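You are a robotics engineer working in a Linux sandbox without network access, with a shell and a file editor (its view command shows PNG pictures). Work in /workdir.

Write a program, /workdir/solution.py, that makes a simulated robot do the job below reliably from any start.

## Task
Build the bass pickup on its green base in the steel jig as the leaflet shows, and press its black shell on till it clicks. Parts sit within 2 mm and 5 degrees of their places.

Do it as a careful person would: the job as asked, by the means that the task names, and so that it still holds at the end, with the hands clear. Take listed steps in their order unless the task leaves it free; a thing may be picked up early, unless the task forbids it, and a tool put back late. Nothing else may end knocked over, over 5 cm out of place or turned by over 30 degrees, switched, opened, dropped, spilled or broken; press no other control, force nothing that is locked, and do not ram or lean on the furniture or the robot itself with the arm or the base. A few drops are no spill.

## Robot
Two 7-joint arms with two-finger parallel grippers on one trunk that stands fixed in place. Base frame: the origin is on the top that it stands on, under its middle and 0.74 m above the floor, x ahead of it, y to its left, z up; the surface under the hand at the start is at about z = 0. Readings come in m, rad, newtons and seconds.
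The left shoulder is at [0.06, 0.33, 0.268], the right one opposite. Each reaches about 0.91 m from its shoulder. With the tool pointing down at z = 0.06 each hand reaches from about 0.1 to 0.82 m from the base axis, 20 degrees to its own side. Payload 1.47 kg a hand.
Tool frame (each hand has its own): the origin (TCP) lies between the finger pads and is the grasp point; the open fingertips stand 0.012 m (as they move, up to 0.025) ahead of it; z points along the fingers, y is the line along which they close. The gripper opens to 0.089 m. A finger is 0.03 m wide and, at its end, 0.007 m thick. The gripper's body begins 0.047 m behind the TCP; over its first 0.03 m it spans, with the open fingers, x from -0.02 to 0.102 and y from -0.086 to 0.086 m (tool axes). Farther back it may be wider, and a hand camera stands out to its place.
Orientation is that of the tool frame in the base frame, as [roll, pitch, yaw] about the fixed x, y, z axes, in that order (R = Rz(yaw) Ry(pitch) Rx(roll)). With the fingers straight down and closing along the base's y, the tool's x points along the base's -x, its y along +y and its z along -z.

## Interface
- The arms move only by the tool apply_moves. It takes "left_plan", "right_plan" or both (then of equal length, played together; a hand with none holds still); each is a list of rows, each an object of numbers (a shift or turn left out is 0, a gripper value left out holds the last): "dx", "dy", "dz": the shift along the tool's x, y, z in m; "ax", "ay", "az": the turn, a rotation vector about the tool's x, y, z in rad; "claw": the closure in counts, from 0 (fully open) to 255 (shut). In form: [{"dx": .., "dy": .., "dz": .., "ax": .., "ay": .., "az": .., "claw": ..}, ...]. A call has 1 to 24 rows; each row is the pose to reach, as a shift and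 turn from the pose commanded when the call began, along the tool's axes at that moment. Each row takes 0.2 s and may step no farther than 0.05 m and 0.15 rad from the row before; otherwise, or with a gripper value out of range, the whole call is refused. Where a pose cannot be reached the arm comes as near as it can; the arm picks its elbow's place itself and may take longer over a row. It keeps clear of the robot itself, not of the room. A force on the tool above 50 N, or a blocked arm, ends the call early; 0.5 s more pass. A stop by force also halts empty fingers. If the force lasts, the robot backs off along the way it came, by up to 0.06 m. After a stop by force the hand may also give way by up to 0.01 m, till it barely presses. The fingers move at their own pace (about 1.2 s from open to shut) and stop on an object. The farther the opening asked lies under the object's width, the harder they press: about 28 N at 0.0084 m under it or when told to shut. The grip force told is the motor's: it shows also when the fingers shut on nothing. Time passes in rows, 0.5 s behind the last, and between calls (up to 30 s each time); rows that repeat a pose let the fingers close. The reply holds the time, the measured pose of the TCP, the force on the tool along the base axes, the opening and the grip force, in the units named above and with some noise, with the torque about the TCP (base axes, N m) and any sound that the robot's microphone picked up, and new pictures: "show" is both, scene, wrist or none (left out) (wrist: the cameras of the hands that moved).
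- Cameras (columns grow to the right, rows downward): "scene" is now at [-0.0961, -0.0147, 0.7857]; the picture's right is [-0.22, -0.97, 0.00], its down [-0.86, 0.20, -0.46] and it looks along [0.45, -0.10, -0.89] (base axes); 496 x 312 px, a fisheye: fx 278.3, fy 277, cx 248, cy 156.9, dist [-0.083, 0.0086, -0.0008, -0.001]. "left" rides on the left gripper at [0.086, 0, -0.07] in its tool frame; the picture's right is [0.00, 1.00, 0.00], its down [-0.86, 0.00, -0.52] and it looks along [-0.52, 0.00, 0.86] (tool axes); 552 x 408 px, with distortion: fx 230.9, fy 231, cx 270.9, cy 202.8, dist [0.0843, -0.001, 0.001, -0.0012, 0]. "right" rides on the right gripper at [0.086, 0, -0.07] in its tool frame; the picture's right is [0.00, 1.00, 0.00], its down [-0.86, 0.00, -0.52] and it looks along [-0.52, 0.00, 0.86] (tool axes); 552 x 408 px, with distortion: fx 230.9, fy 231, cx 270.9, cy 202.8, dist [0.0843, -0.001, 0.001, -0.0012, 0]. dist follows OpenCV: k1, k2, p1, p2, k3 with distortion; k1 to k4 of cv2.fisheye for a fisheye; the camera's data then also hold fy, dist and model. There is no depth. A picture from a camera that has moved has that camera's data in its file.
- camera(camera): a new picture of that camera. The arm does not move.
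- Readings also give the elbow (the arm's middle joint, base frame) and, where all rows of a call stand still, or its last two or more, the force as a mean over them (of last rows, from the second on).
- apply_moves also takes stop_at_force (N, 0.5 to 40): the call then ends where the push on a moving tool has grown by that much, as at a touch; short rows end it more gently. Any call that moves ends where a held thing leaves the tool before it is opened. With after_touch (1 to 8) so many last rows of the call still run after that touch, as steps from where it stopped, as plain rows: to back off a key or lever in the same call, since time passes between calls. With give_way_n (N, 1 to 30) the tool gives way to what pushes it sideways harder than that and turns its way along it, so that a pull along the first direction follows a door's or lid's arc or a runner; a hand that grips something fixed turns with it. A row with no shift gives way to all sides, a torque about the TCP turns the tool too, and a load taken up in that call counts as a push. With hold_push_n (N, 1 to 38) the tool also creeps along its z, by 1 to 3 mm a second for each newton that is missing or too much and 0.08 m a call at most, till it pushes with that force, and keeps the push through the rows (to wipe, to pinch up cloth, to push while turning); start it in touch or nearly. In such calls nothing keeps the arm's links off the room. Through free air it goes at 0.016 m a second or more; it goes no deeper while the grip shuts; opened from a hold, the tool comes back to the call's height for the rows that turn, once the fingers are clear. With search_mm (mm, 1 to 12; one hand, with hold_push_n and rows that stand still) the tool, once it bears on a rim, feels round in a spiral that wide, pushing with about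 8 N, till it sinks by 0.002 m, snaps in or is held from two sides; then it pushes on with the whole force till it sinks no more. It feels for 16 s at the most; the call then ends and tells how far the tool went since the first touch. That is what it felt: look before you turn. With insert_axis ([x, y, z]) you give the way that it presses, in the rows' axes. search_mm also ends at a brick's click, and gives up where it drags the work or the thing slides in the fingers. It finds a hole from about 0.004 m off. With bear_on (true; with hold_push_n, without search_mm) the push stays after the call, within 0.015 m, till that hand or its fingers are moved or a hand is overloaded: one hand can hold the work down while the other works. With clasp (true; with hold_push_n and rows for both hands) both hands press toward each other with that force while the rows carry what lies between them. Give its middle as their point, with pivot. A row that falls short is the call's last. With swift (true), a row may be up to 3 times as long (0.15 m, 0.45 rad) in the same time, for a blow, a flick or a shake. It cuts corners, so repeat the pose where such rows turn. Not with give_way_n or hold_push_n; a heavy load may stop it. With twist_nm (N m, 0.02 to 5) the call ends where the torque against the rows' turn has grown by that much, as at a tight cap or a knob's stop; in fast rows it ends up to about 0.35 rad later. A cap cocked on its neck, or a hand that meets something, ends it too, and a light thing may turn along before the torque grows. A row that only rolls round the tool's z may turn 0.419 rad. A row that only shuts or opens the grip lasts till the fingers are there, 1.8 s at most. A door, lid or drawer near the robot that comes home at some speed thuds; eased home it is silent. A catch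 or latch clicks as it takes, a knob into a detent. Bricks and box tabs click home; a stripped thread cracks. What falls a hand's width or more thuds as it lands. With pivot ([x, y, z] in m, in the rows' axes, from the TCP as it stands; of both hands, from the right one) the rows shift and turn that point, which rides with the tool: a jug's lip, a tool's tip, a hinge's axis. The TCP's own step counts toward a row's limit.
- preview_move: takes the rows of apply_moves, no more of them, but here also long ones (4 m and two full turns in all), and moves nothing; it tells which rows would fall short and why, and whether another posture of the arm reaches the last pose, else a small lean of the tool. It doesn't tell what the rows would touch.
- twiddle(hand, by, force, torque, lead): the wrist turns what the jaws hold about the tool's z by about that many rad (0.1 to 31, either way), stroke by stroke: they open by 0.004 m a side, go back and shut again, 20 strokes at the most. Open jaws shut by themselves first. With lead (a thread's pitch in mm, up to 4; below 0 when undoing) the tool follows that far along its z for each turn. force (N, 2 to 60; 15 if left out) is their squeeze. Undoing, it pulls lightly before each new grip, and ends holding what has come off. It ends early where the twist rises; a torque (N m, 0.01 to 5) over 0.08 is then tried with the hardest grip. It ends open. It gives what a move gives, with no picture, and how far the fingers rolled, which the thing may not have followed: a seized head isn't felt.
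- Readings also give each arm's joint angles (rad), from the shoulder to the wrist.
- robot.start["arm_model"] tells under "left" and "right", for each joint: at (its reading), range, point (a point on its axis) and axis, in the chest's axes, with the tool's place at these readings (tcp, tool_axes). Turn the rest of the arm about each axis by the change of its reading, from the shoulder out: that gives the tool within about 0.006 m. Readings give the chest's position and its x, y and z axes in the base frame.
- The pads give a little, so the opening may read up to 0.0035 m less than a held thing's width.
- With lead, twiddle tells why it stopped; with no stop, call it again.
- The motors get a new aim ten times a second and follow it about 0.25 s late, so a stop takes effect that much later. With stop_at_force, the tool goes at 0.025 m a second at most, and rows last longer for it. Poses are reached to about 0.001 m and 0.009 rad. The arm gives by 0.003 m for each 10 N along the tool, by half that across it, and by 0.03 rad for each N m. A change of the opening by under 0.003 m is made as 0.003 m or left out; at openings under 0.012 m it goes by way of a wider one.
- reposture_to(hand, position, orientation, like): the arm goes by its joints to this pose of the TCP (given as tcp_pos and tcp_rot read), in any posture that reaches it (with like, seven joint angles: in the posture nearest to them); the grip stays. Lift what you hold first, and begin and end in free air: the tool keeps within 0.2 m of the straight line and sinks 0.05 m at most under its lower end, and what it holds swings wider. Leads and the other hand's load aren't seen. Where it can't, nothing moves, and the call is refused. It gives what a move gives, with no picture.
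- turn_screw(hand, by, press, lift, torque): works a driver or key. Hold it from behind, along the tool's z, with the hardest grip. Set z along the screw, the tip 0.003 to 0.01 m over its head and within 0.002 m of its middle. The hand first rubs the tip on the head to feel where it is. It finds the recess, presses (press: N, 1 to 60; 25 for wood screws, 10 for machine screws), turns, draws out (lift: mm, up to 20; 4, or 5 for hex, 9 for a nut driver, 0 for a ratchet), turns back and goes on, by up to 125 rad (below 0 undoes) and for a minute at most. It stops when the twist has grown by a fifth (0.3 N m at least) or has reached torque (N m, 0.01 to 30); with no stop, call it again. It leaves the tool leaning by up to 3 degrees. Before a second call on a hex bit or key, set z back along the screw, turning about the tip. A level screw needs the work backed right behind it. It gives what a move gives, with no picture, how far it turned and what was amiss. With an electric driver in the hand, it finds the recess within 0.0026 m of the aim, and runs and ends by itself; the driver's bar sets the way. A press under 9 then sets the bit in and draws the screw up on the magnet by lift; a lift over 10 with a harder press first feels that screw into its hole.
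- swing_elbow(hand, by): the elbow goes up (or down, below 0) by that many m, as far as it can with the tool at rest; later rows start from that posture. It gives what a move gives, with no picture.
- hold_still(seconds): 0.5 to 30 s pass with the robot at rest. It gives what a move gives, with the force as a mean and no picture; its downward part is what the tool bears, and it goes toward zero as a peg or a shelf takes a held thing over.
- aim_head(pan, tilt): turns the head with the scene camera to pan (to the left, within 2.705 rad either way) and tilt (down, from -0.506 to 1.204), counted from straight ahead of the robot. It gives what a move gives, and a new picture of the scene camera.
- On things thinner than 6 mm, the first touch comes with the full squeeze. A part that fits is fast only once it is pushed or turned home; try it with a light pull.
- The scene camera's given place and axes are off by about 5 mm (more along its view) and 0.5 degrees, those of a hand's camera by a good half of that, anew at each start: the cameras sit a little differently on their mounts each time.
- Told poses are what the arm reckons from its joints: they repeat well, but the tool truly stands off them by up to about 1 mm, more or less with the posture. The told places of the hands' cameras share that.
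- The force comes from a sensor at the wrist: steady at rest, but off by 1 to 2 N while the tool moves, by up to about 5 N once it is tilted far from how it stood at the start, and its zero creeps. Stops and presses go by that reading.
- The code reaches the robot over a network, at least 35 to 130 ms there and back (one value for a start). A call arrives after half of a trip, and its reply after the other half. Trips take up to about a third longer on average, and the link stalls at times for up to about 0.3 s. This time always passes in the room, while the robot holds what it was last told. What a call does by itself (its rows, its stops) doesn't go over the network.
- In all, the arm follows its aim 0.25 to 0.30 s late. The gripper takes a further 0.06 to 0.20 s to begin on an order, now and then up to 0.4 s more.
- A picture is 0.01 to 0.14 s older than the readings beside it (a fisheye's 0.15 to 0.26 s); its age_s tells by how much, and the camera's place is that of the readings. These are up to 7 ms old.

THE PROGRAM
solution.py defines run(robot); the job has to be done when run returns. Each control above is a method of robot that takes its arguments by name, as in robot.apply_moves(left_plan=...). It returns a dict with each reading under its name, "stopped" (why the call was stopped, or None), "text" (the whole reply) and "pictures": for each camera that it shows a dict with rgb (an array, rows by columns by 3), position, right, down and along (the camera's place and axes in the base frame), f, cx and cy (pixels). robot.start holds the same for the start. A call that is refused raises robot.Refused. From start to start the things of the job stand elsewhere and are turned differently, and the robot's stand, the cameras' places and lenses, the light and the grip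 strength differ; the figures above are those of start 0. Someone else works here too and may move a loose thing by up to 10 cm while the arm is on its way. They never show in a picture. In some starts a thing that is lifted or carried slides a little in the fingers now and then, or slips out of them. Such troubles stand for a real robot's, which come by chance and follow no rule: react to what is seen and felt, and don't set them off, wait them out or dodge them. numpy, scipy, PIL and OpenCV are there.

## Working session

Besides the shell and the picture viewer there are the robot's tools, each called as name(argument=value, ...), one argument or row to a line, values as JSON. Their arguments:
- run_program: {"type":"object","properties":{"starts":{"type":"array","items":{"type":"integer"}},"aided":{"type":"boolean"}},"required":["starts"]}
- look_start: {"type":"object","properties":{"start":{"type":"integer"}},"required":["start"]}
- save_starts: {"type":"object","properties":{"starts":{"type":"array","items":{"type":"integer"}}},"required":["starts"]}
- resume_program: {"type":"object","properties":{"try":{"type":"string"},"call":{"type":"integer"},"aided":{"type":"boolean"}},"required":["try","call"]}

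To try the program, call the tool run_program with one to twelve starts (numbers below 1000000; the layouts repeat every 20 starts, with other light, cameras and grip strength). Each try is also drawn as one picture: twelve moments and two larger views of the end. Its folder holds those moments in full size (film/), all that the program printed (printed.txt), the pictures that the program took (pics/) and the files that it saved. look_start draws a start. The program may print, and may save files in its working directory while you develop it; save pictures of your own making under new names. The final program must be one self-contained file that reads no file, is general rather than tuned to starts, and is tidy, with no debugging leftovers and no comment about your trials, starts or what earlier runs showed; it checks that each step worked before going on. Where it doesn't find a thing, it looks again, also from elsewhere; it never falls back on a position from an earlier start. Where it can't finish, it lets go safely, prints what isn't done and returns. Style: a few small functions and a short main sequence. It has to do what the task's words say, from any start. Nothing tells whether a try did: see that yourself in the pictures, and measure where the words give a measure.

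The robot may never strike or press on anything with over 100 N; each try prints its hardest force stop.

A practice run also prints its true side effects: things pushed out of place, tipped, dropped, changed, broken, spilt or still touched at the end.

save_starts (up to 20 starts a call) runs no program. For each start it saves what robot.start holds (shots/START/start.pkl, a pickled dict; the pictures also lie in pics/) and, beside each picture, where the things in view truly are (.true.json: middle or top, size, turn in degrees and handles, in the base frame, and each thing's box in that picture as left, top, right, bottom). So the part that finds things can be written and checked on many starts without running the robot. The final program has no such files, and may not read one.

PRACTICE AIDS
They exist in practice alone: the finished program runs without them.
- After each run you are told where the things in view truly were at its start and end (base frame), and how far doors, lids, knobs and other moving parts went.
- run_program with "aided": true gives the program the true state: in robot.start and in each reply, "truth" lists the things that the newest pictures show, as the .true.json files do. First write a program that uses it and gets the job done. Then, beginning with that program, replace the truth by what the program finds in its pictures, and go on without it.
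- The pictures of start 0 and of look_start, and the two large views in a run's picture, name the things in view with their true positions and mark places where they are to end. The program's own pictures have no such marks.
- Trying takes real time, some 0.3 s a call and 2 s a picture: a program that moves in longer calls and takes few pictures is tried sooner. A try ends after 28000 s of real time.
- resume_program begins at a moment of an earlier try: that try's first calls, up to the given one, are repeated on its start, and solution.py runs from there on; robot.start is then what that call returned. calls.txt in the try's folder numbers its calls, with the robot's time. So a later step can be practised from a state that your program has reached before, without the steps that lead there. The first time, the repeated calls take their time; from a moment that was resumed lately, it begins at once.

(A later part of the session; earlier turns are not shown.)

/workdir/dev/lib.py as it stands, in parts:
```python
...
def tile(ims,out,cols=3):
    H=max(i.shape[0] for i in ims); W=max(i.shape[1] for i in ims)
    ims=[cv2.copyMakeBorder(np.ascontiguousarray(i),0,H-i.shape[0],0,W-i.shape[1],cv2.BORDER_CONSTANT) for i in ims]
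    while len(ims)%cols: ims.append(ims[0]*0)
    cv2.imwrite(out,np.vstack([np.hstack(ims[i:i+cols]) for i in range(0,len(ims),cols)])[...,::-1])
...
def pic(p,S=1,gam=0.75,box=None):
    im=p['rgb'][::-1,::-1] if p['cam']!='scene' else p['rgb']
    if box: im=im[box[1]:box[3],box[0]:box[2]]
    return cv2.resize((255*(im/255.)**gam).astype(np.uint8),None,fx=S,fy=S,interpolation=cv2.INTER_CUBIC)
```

View /workdir/tmp/a.png

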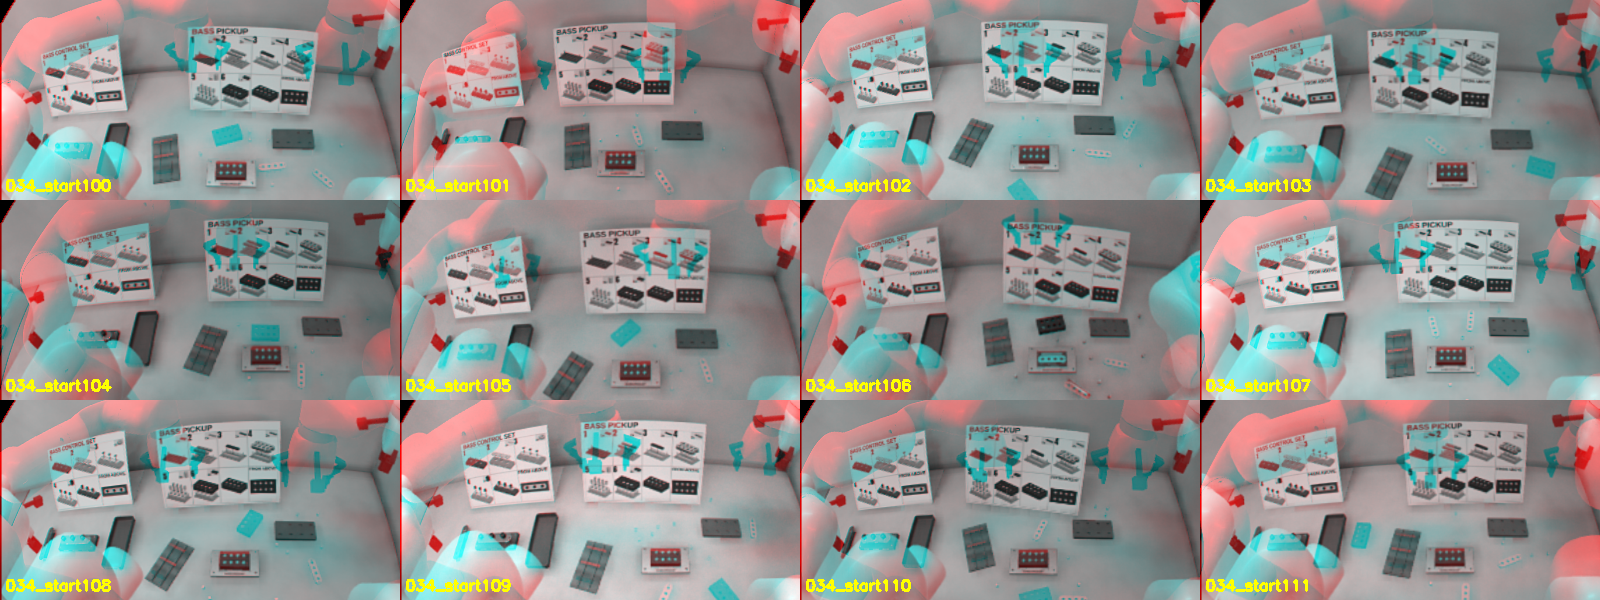

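View /workdir/runs/034_start106/film.png

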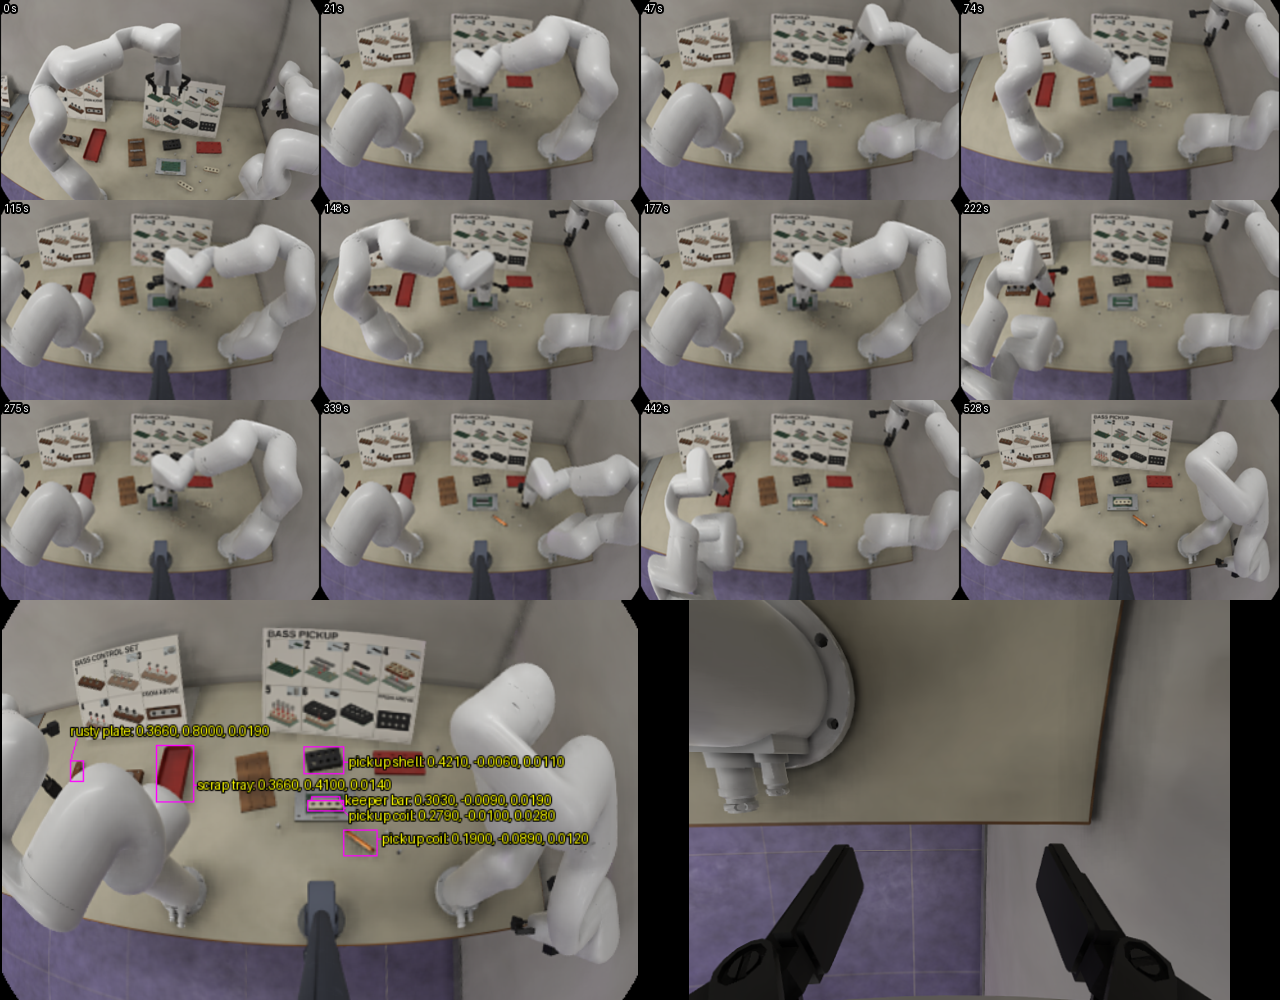

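```bash
cd /workdir/dev; cat lib.py; ls ../runs/034_start106/pics | tr '\n' ' ' | cut -c1-1500; sed -n 175,215p ../runs/034_start106/calls.txt | tr '\n' ';'
```

```text
import sys,glob,pickle,json
sys.path.insert(0,'/workdir/dev')
import cam
from cam import load
import numpy as np, cv2
np.set_printoptions(precision=3,suppress=True,linewidth=170)
def note(*a,**k): pass
for f in sorted(glob.glob('/workdir/src/*.py')): exec(compile(open(f).read(),f,'exec'))
def overlay(view, outline, pose, S=4, pad=25, reach=1.5, gam=0.7):
    P=np.linalg.inv(view.camera)@pose
    pts,e,n,st=find_edges(view,outline,P,reach); at=view.pixels(carry(P,pts))
    if not len(at): return np.zeros((10,10,3),np.uint8)
    x0,y0=np.maximum(at.min(0)-pad,0).astype(int); x1,y1=np.minimum(at.max(0)+pad,view.rgb.shape[1::-1]).astype(int)
    im=cv2.resize((255*(view.rgb[y0:y1,x0:x1]/255.)**gam).astype(np.uint8),None,fx=S,fy=S,interpolation=cv2.INTER_CUBIC)
    for a,b,s in zip(at,e,st):
        cv2.circle(im,tuple(np.round(((a-[x0,y0])+.5)*S-.5).astype(int)),1,(255,0,0) if s>0.2 else (0,0,255),-1)
    return im[::-1,::-1].copy()
def tile(ims,out,cols=3):
    H=max(i.shape[0] for i in ims); W=max(i.shape[1] for i in ims)
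    ims=[cv2.copyMakeBorder(np.ascontiguousarray(i),0,H-i.shape[0],0,W-i.shape[1],cv2.BORDER_CONSTANT) for i in ims]
    while len(ims)%cols: ims.append(ims[0]*0)
    cv2.imwrite(out,np.vstack([np.hstack(ims[i:i+cols]) for i in range(0,len(ims),cols)])[...,::-1])
def topv(view,pose,hx,hy,z,res,gam=0.7):
    X,Y=np.meshgrid(np.arange(-hx,hx,res),np.arange(hy,-hy,-res))
    uv=view.project(carry(pose,np.stack([X,Y,0*X+z],-1)*MM)).astype(np.float32)
    return (255*(cv2.remap(view.rgb,uv[...,0],uv[...,1],cv2.INTER_CUBIC)/255.)**gam).astype(np.uint8)
def show(p): return np.r_[p[:3,3]*1000,np.degrees(Rotation.from_matrix(p[:3,:3]).as_euler('xyz'))].round(2)
def dataset(path):
    D=pickle.load(open(path,'rb'))
    D['views']=[View(p,D[h]['mount'],0.089) for h in ('left','right') for p in D[h]['survey']]
    D['calviews']=[View(p,D[h]['mount'],0.089) for h in ('left','right') for p in D[h]['cal']]
    D['jig']=D['left']['jig']; return D
def near_truth(D,name,pose):
    T=[t for t in D['truth'] if name in t['name']]
    if not T: return 999,0
    t=min(T,key=lambda t:np.linalg.norm(t['centre'][:2]-pose[:2,3]))
    return np.linalg.norm(t['centre'][:2]-pose[:2,3])*1000, (np.degrees(heading(pose))-t['yaw']+90)%180-90
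def runpics(run):
    d=sorted(glob.glob('/workdir/runs/%s*'%run))[0]; P=pickle.load(open(d+'/truth.pkl','rb'))
    F=[f for f in sorted(glob.glob(d+'/pics/*.png'),key=lambda f:int(f.split('/')[-1].split('_')[0])) if '/000_' not in f]
    assert len(F)==len(P),(len(F),len(P))
    out={}
    for f,(n,pics,T) in zip(F,P):
        (c,p),=pics.items(); out[n]=dict(p,rgb=cv2.imread(f)[...,::-1].copy(),truth=T,cam=c,file=f)
    return out
def mounts(run):
    d=sorted(glob.glob('/workdir/runs/%s*'%run))[0]; M={}
    for l in open(d+'/log.txt'):
        if ' jig ' in l and '[' in l and l.split()[1]=='jig':
            M[l.split()[2]]=np.array(l.split('[')[1].split(']')[0].split(),float)/1000
    return M
def pic(p,S=1,gam=0.75,box=None):
    im=p['rgb'][::-1,::-1] if p['cam']!='scene' else p['rgb']
    if box: im=im[box[1]:box[3],box[0]:box[2]]
    return cv2.resize((255*(im/255.)**gam).astype(np.uint8),None,fx=S,fy=S,interpolation=cv2.INTER_CUBIC)
000_left.json 000_left.png 000_right.json 000_right.png 000_scene.json 000_scene.png 001_scene.json 001_scene.png 007_right.json 007_right.png 010_right.json 010_right.png 012_right.json 012_right.png 014_right.json 014_right.png 024_right.json 024_right.png 026_right.json 026_right.png 031_right.json 031_right.png 033_right.json 033_right.png 040_left.json 040_left.png 043_left.json 043_left.png 045_left.json 045_left.png 047_left.json 047_left.png 057_left.json 057_left.png 059_left.json 059_left.png 062_left.json 062_left.png 065_left.json 065_left.png 072_right.json 072_right.png 074_right.json 074_right.png 076_right.json 076_right.png 083_left.json 083_left.png 088_left.json 088_left.png 092_left.json 092_left.png 097_left.json 097_left.png 099_left.json 099_left.png 101_left.json 101_left.png 103_left.json 103_left.png 105_left.json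 105_left.png 115_right.json 115_right.png 117_right.json 117_right.png 119_right.json 119_right.png 130_left.json 130_left.png 136_left.json 136_left.png 139_left.json 139_left.png 145_left.json 145_left.png 147_left.json 147_left.png 156_right.json 156_right.png 158_right.json 158_right.png 161_right.json 161_right.png 169_right.json 169_right.png 174_right.json 174_right.png 178_right.json 178_right.png 182_right.json 182_right.png 184_right.json 184_right.png 191_right.json 191_right.png 193_right.json 193_right.png 195_right.json 195_right.png 203_right.json 203_right.png 209_right.json 209_right.png 212_right.json 212_right.png 218_rig
175 306.6 s preview_move;176 308.4 s apply_moves;177 308.5 s camera;178 309.4 s apply_moves;179 311.0 s apply_moves;180 311.1 s camera;181 312.6 s apply_moves;182 314.2 s apply_moves;183 315.4 s apply_moves;184 317.1 s reposture_to;185 318.9 s apply_moves;186 319.0 s camera;187 321.8 s reposture_to;188 321.9 s camera;189 324.5 s reposture_to;190 324.6 s camera;191 329.0 s reposture_to;192 329.1 s camera;193 333.0 s reposture_to;194 333.1 s camera;195 335.9 s apply_moves;196 337.1 s reposture_to;197 337.2 s preview_move;198 339.0 s apply_moves;199 339.1 s camera;200 340.0 s apply_moves;201 341.6 s apply_moves;202 341.7 s camera;203 343.2 s apply_moves;204 344.8 s apply_moves;205 348.9 s reposture_to;206 349.0 s camera;207 350.2 s apply_moves;208 350.3 s camera;209 353.2 s apply_moves;210 370.4 s apply_moves;211 371.9 s apply_moves;212 373.2 s apply_moves;213 374.2 s reposture_to;214 376.1 s apply_moves;215 376.2 s camera;
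```

```bash
cd /workdir/dev; cat > see2.py <<'EOF'
from lib import *
# see2.py run cols scale box|- picture numbers (clean runs)
d=sorted(glob.glob('/workdir/runs/%s*'%sys.argv[1]))[0]; F={int(f.split('/')[-1].split('_')[0]):f for f in glob.glob(d+'/pics/*.png')}
box=None if sys.argv[4]=='-' else list(map(int,sys.argv[4].split(',')))
ims=[]
for n in sys.argv[5:]:
    k=min(F,key=lambda k:abs(k-int(n))); im=np.ascontiguousarray(pic(dict(rgb=cv2.imread(F[k])[...,::-1],cam=F[k].split('_')[-1][:-4]),float(sys.argv[3]),box=box)); cv2.putText(im,str(k),(5,18),0,0.6,(255,255,0),2); ims.append(im)
tile(ims,'/workdir/tmp/a.png',int(sys.argv[2]))
EOF
ls ../runs/034_start106/pics/*.png | sed 's/.*\///; s/_.*//' | tr '\n' ' '; python see2.py 034_start106 3 1 - 169 174 178 182 184 191 193 195 203
```

```text
000 000 000 001 007 010 012 014 024 026 031 033 040 043 045 047 057 059 062 065 072 074 076 083 088 092 097 099 101 103 105 115 117 119 130 136 139 145 147 156 158 161 169 174 178 182 184 191 193 195 203 209 212 218 221 223 225 227 233 236 240 242 250 252 254 262 264 266 268 271 273 276 278 284 288 293 295 297 304 307 311 319 
```

View /workdir/tmp/a.png

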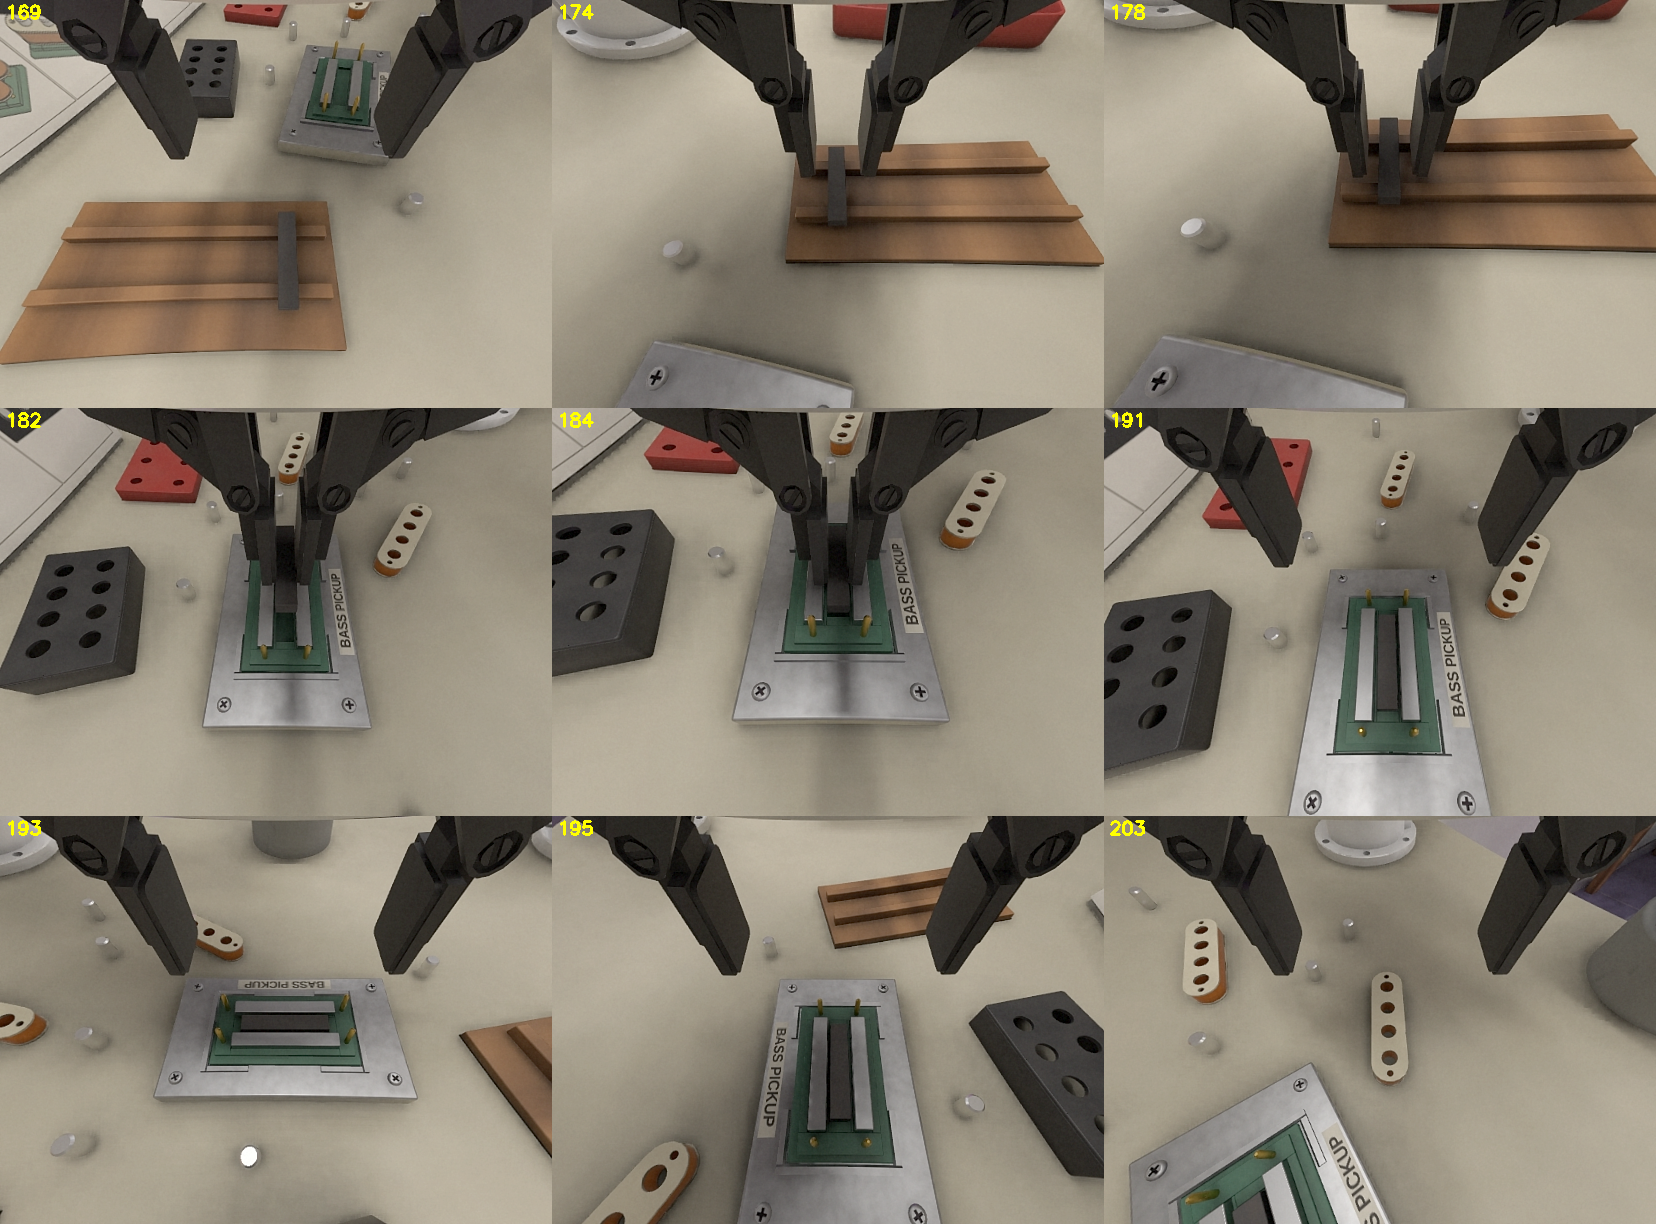

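```bash
cd /workdir/dev; python see2.py 034_start106 3 1 - 209 212 218 221 225 227 233 236 252
```

```text
(no output)
```

View /workdir/tmp/a.png

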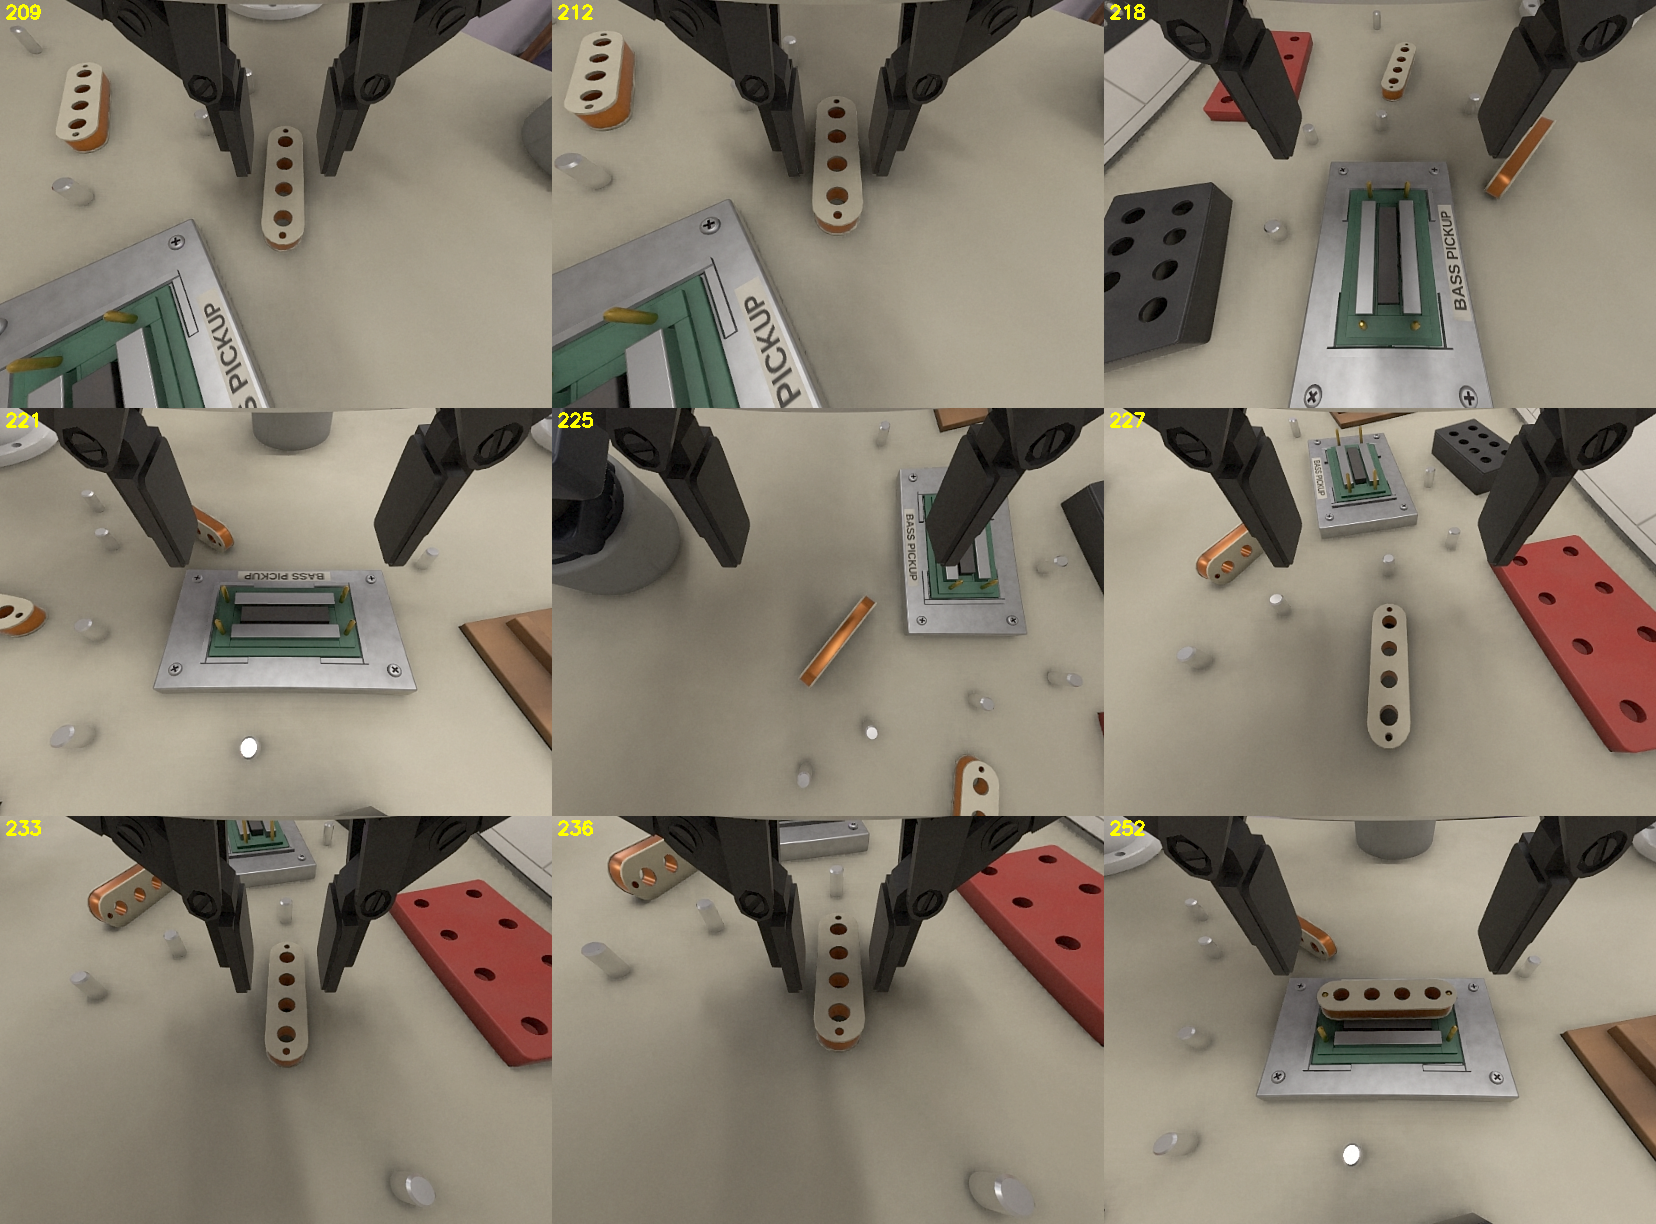

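```bash
cd /workdir/dev; for s in 107 111; do grep -n "" ../runs/034_start$s/calls.txt | sed -n 135,185p | cut -d: -f2 | awk '{printf "%s:%s ",$1,substr($4,1,3)}'; echo;  ls ../runs/034_start$s/pics/*.png | sed 's/.*\///; s/_l.*/l/; s/_r.*/r/' | sed -n 35,62p | tr '\n' ' '; echo; done; ls ../runs/034_start109/pics/*.png | sed 's/.*\///; s/_l.*/l/; s/_r.*/r/' | tail -26 | tr '\n' ' '; tail -70 ../runs/034_start109/calls.txt | awk '{printf "%s:%s:%s ",$1,$2,substr($4,1,3)}'
```

```text
135:app 136:app 137:app 138:rep 139:app 140:cam 141:rep 142:cam 143:rep 144:cam 145:rep 146:rep 147:rep 148:rep 149:app 150:cam 151:rep 152:cam 153:app 154:rep 155:pre 156:app 157:cam 158:app 159:app 160:cam 161:app 162:app 163:rep 164:app 165:app 166:app 167:rep 168:app 169:cam 170:app 171:rep 172:pre 173:app 174:cam 175:app 176:app 177:cam 178:app 179:app 180:rep 181:cam 182:app 183:cam 184:app 185:cam 
129l 131l 140r 142r 145r 153r 158r 162r 168r 170r 173r 180l 182l 187l 191l 201l 206l 209l 214l 216l 218l 220l 228r 230r 232r 240r 245r 248r 
135:app 136:app 137:cam 138:app 139:app 140:app 141:rep 142:app 143:cam 144:rep 145:cam 146:rep 147:cam 148:rep 149:rep 150:rep 151:rep 152:app 153:cam 154:rep 155:cam 156:app 157:rep 158:pre 159:app 160:cam 161:app 162:app 163:cam 164:app 165:app 166:rep 167:app 168:app 169:app 170:rep 171:app 172:cam 173:app 174:rep 175:pre 176:app 177:cam 178:app 179:app 180:cam 181:app 182:app 183:rep 184:cam 185:app 
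123l 127l 131l 134l 143r 145r 147r 156r 161r 164r 171r 173r 175r 182l 185l 190l 193l 203l 209l 212l 216l 218l 226r 228r 230r 238r 243r 246r 
520r 529r 534r 537r 543r 545r 551r 553r 555r 562r 568r 571r 575r 577r 588r 591r 593r 595r 597r 602r 605r 609r 611r 619r 621r 623r 521:841.4:app 522:841.5:cam 523:843.4:app 524:845.0:app 525:846.9:rep 526:846.9:cam 527:848.0:app 528:848.0:cam 529:849.8:app 530:867.0:app 531:868.1:app 532:869.7:rep 533:874.3:app 534:875.5:app 535:876.9:app 536:878.1:app 537:879.5:rep 538:880.7:app 539:880.7:cam 540:883.4:rep 541:883.5:cam 542:886.1:rep 543:886.2:cam 544:895.8:rep 545:895.9:cam 546:904.9:rep 547:904.9:cam 548:907.5:app 549:908.3:rep 550:908.4:pre 551:910.2:app 552:910.2:cam 553:911.0:app 554:912.6:app 555:912.7:cam 556:914.6:app 557:916.5:app 558:921.1:rep 559:921.2:cam 560:922.4:app 561:922.5:cam 562:924.7:app 563:942.9:app 564:944.3:app 565:945.5:app 566:946.5:rep 567:947.7:app 568:947.8:cam 569:950.5:rep 570:950.5:cam 571:953.2:rep 572:953.2:cam 573:957.7:rep 574:960.1:app 575:962.4:app 576:963.4:app 577:964.3:rep 578:965.3:app 579:967.6:app 580:968.6:app 581:969.6:rep 582:970.6:app 583:973.7:app 584:974.7:app 585:975.6:rep 586:976.6:app 587:978.9:app 588:979.9:app 589:981.4:rep 590:982.7:rep 
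```

```bash
cd /workdir/dev; python see2.py 034_start107 3 0.9 - 182 187 191 201 206 209; cp ../tmp/a.png ../tmp/b.png; python see2.py 034_start111 3 0.9 - 185 190 193 203 209 212; python - <<'EOF'
import cv2,numpy as np
cv2.imwrite('/workdir/tmp/b.png',np.vstack([cv2.imread('/workdir/tmp/b.png'),cv2.imread('/workdir/tmp/a.png')]))
EOF
python see2.py 034_start109 3 1 - 571 575 577 588 591 593
```

```text
(no output)
```

View /workdir/tmp/b.png

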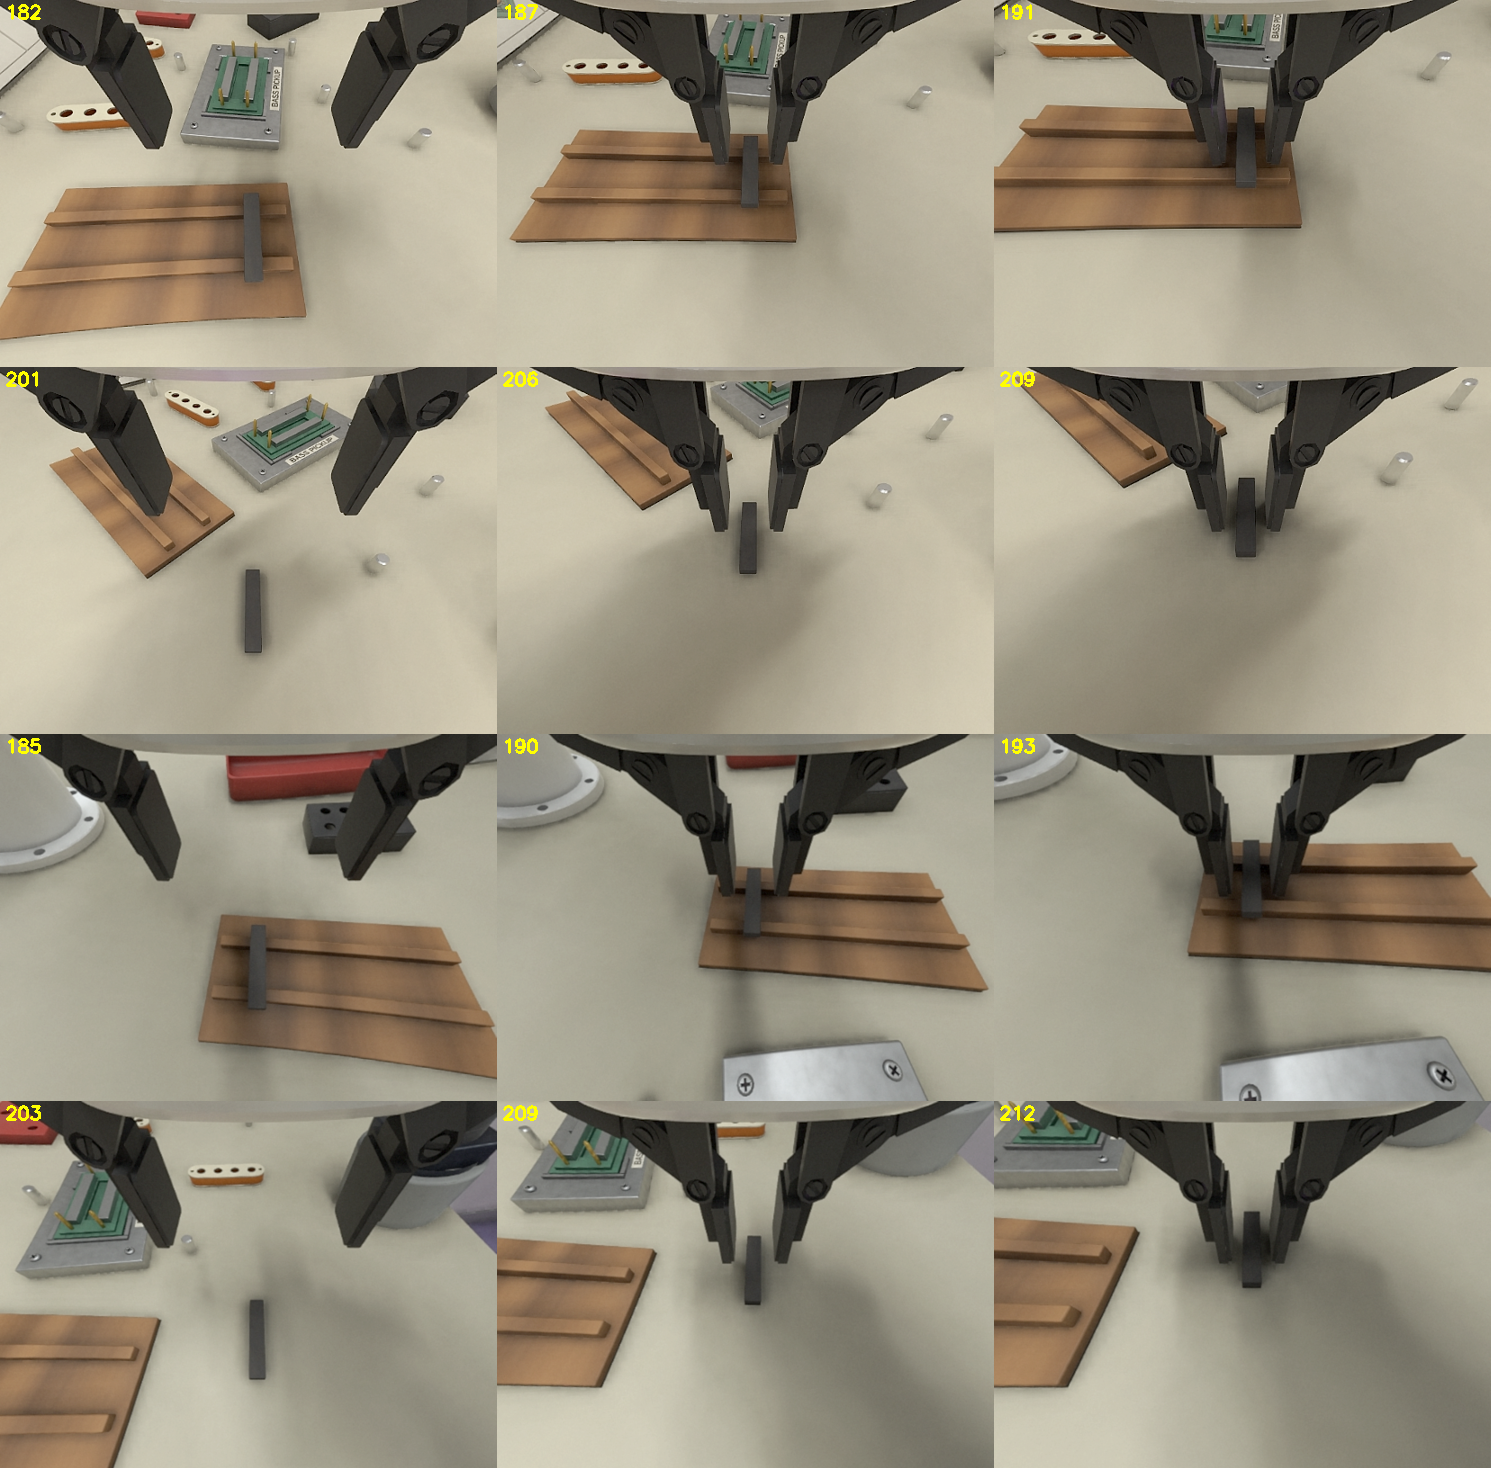

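```bash
cd /workdir/dev; cp ../tmp/a.png ../tmp/c.png; python see2.py 034_start107 3 2 150,60,420,290 153 158 162; cp ../tmp/a.png ../tmp/b.png; python see2.py 034_start111 3 2 150,60,420,290 156 161 164; python - <<'EOF'
import cv2,numpy as np
cv2.imwrite('/workdir/tmp/b.png',np.vstack([cv2.imread('/workdir/tmp/b.png'),cv2.imread('/workdir/tmp/a.png')]))
EOF
cd ..; grep -h -A3 "pick ferrite" runs/03[0-2]*/log.txt | grep -E "pick|fit|down" | cut -c1-150 | tail -45
```

```text
135   down [-0.1 0.1 -0.4] [0.1 -0.5 0.3] False
132 pick ferrite bar right <262.0 150.7 14.0|0.0 0.0 96.0> 0.90 0.00 0 0.00 0
137   fit <261.7 150.9 14.0|0.0 -0.0 97.6> 0.83 1 TRUE [-0.9 -0.2 0.0] yaw 0 tilt 0
140   down [0.0 -0.0 -0.0] [0.2 0.0 0.1] False
135 pick ferrite bar right <294.5 214.6 14.0|0.0 0.0 108.0> 0.92 0.00 0 0.00 0
140   fit <294.1 214.1 14.0|-0.0 -0.0 107.2> 0.64 1 TRUE [0.9 -0.2 -0.0] yaw -0 tilt 0
143   down [-0.0 0.0 -0.1] [0.4 0.3 0.4] False
123 pick ferrite bar right <214.0 257.2 14.0|0.0 0.0 108.0> 0.80 180.00 0 0.00 -0.25
128   fit <214.3 256.9 14.0|0.0 0.0 108.5> 0.62 1 TRUE [1.4 0.9 0.0] yaw -0 tilt 0
131   down [-0.0 -0.5 -0.4] [-0.4 0.1 -0.7] False
128 pick ferrite bar right <227.0 259.0 14.0|0.0 0.0 75.0> 0.92 0.00 0 0.00 0.50
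133   fit <226.8 258.5 14.0|0.0 -0.0 74.6> 0.84 1 TRUE [1.5 0.2 0.0] yaw -1 tilt 0
136   down [0.1 0.2 -0.0] [0.4 0.2 0.3] False
146 pick ferrite bar right <159.5 140.5 0.0|0.0 0.0 75.0> 0.77 0.00 0 0.00 0
151   fit <160.1 139.1 -0.0|0.0 -0.0 74.7> 0.40 1 TRUE [0.8 0.3 0.0] yaw -1 tilt 0
154   down [0.6 0.3 0.1] [0.7 -0.3 0.6] False
128 pick ferrite bar right <196.0 207.4 14.0|0.0 0.0 69.0> 0.87 180.00 0 0.00 -0.25
133   fit <196.3 207.8 14.0|0.0 0.0 68.2> 0.59 1 TRUE [-0.3 1.3 0.0] yaw -0 tilt 0
136   down [0.0 -0.5 -0.3] [-0.3 0.2 -0.4] False
123 pick ferrite bar left <176.0 284.7 14.0|0.0 0.0 60.0> 0.87 180.00 0 0.00 0.70
126 pick ferrite bar left <176.0 284.7 14.0|0.0 0.0 60.0> 0.87 180.00 0 6.72 0.70
128 pick ferrite bar left <176.0 284.7 14.0|0.0 0.0 60.0> 0.87 180.00 0 -6.72 0.70
132   fit <175.6 283.8 14.0|0.0 0.0 60.1> 0.95 34 TRUE [-0.5 -0.8 0.0] yaw 1 tilt 0
135   down [0.3 0.0 0.2] [0.9 0.4 -0.6] False
145 pick ferrite bar left <361.0 314.2 0.0|0.0 0.0 105.0> 0.82 0.00 0 0.00 0
150   fit <360.5 314.3 -0.0|-0.0 -0.0 105.1> 0.71 1 TRUE [-0.5 -0.4 0.0] yaw -0 tilt 0
153   down [0.4 0.3 -0.7] [0.4 -0.5 0.0] False
124 pick ferrite bar right <242.0 278.1 14.0|0.0 0.0 63.0> 0.85 0.00 0 0.00 -0.25
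129   fit <241.5 277.8 14.0|0.0 -0.0 63.1> 0.66 1 TRUE [-0.1 0.5 0.0] yaw -0 tilt 0
132   down [0.0 -0.6 -0.1] [0.6 -0.8 -0.4] False
177 pick ferrite bar right <232.0 184.9 14.0|0.0 0.0 84.0> 0.91 0.00 0 0.00 0
182   fit <232.1 184.3 14.0|-0.0 -0.0 84.8> 0.71 1 TRUE [1.6 1.2 -0.0] yaw 0 tilt 0
185   down [0.0 0.0 0.1] [-0.2 -0.3 1.0] False
142 pick ferrite bar right <226.0 260.4 14.0|0.0 0.0 75.0> 0.92 0.00 0 0.00 0.50
147   fit <226.4 259.9 14.0|-0.0 -0.0 75.0> 0.88 1 TRUE [0.2 -0.6 0.0] yaw -1 tilt 0
150   down [0.2 0.5 0.3] [0.0 0.7 -0.5] False
160 pick ferrite bar right <159.5 141.4 0.0|0.0 0.0 75.0> 0.81 0.00 0 0.00 0
165   fit <159.6 140.7 -0.0|-0.0 -0.0 74.8> 0.71 1 TRUE [-0.6 -0.5 0.0] yaw -1 tilt 0
168   down [0.2 -0.1 -0.2] [-0.6 0.1 -0.3] False
132 pick ferrite bar right <296.5 235.0 14.0|0.0 0.0 60.0> 0.90 0.00 0 0.00 0
137   fit <296.2 235.0 14.0|-0.0 -0.0 59.2> 0.66 1 TRUE [-0.1 0.1 0.0] yaw -0 tilt 0
140   down [0.4 0.4 -0.1] [0.0 0.0 0.2] False
207 pick ferrite bar right <95.5 156.7 14.0|0.0 0.0 93.0> 0.91 0.00 0 0.00 0.25
212   fit <95.3 157.0 14.0|-0.0 -0.0 94.2> 0.70 1 TRUE [-0.0 -0.7 -0.0] yaw -0 tilt 0
215   down [-0.3 -0.1 0.3] [0.1 -0.4 -0.1] False
```

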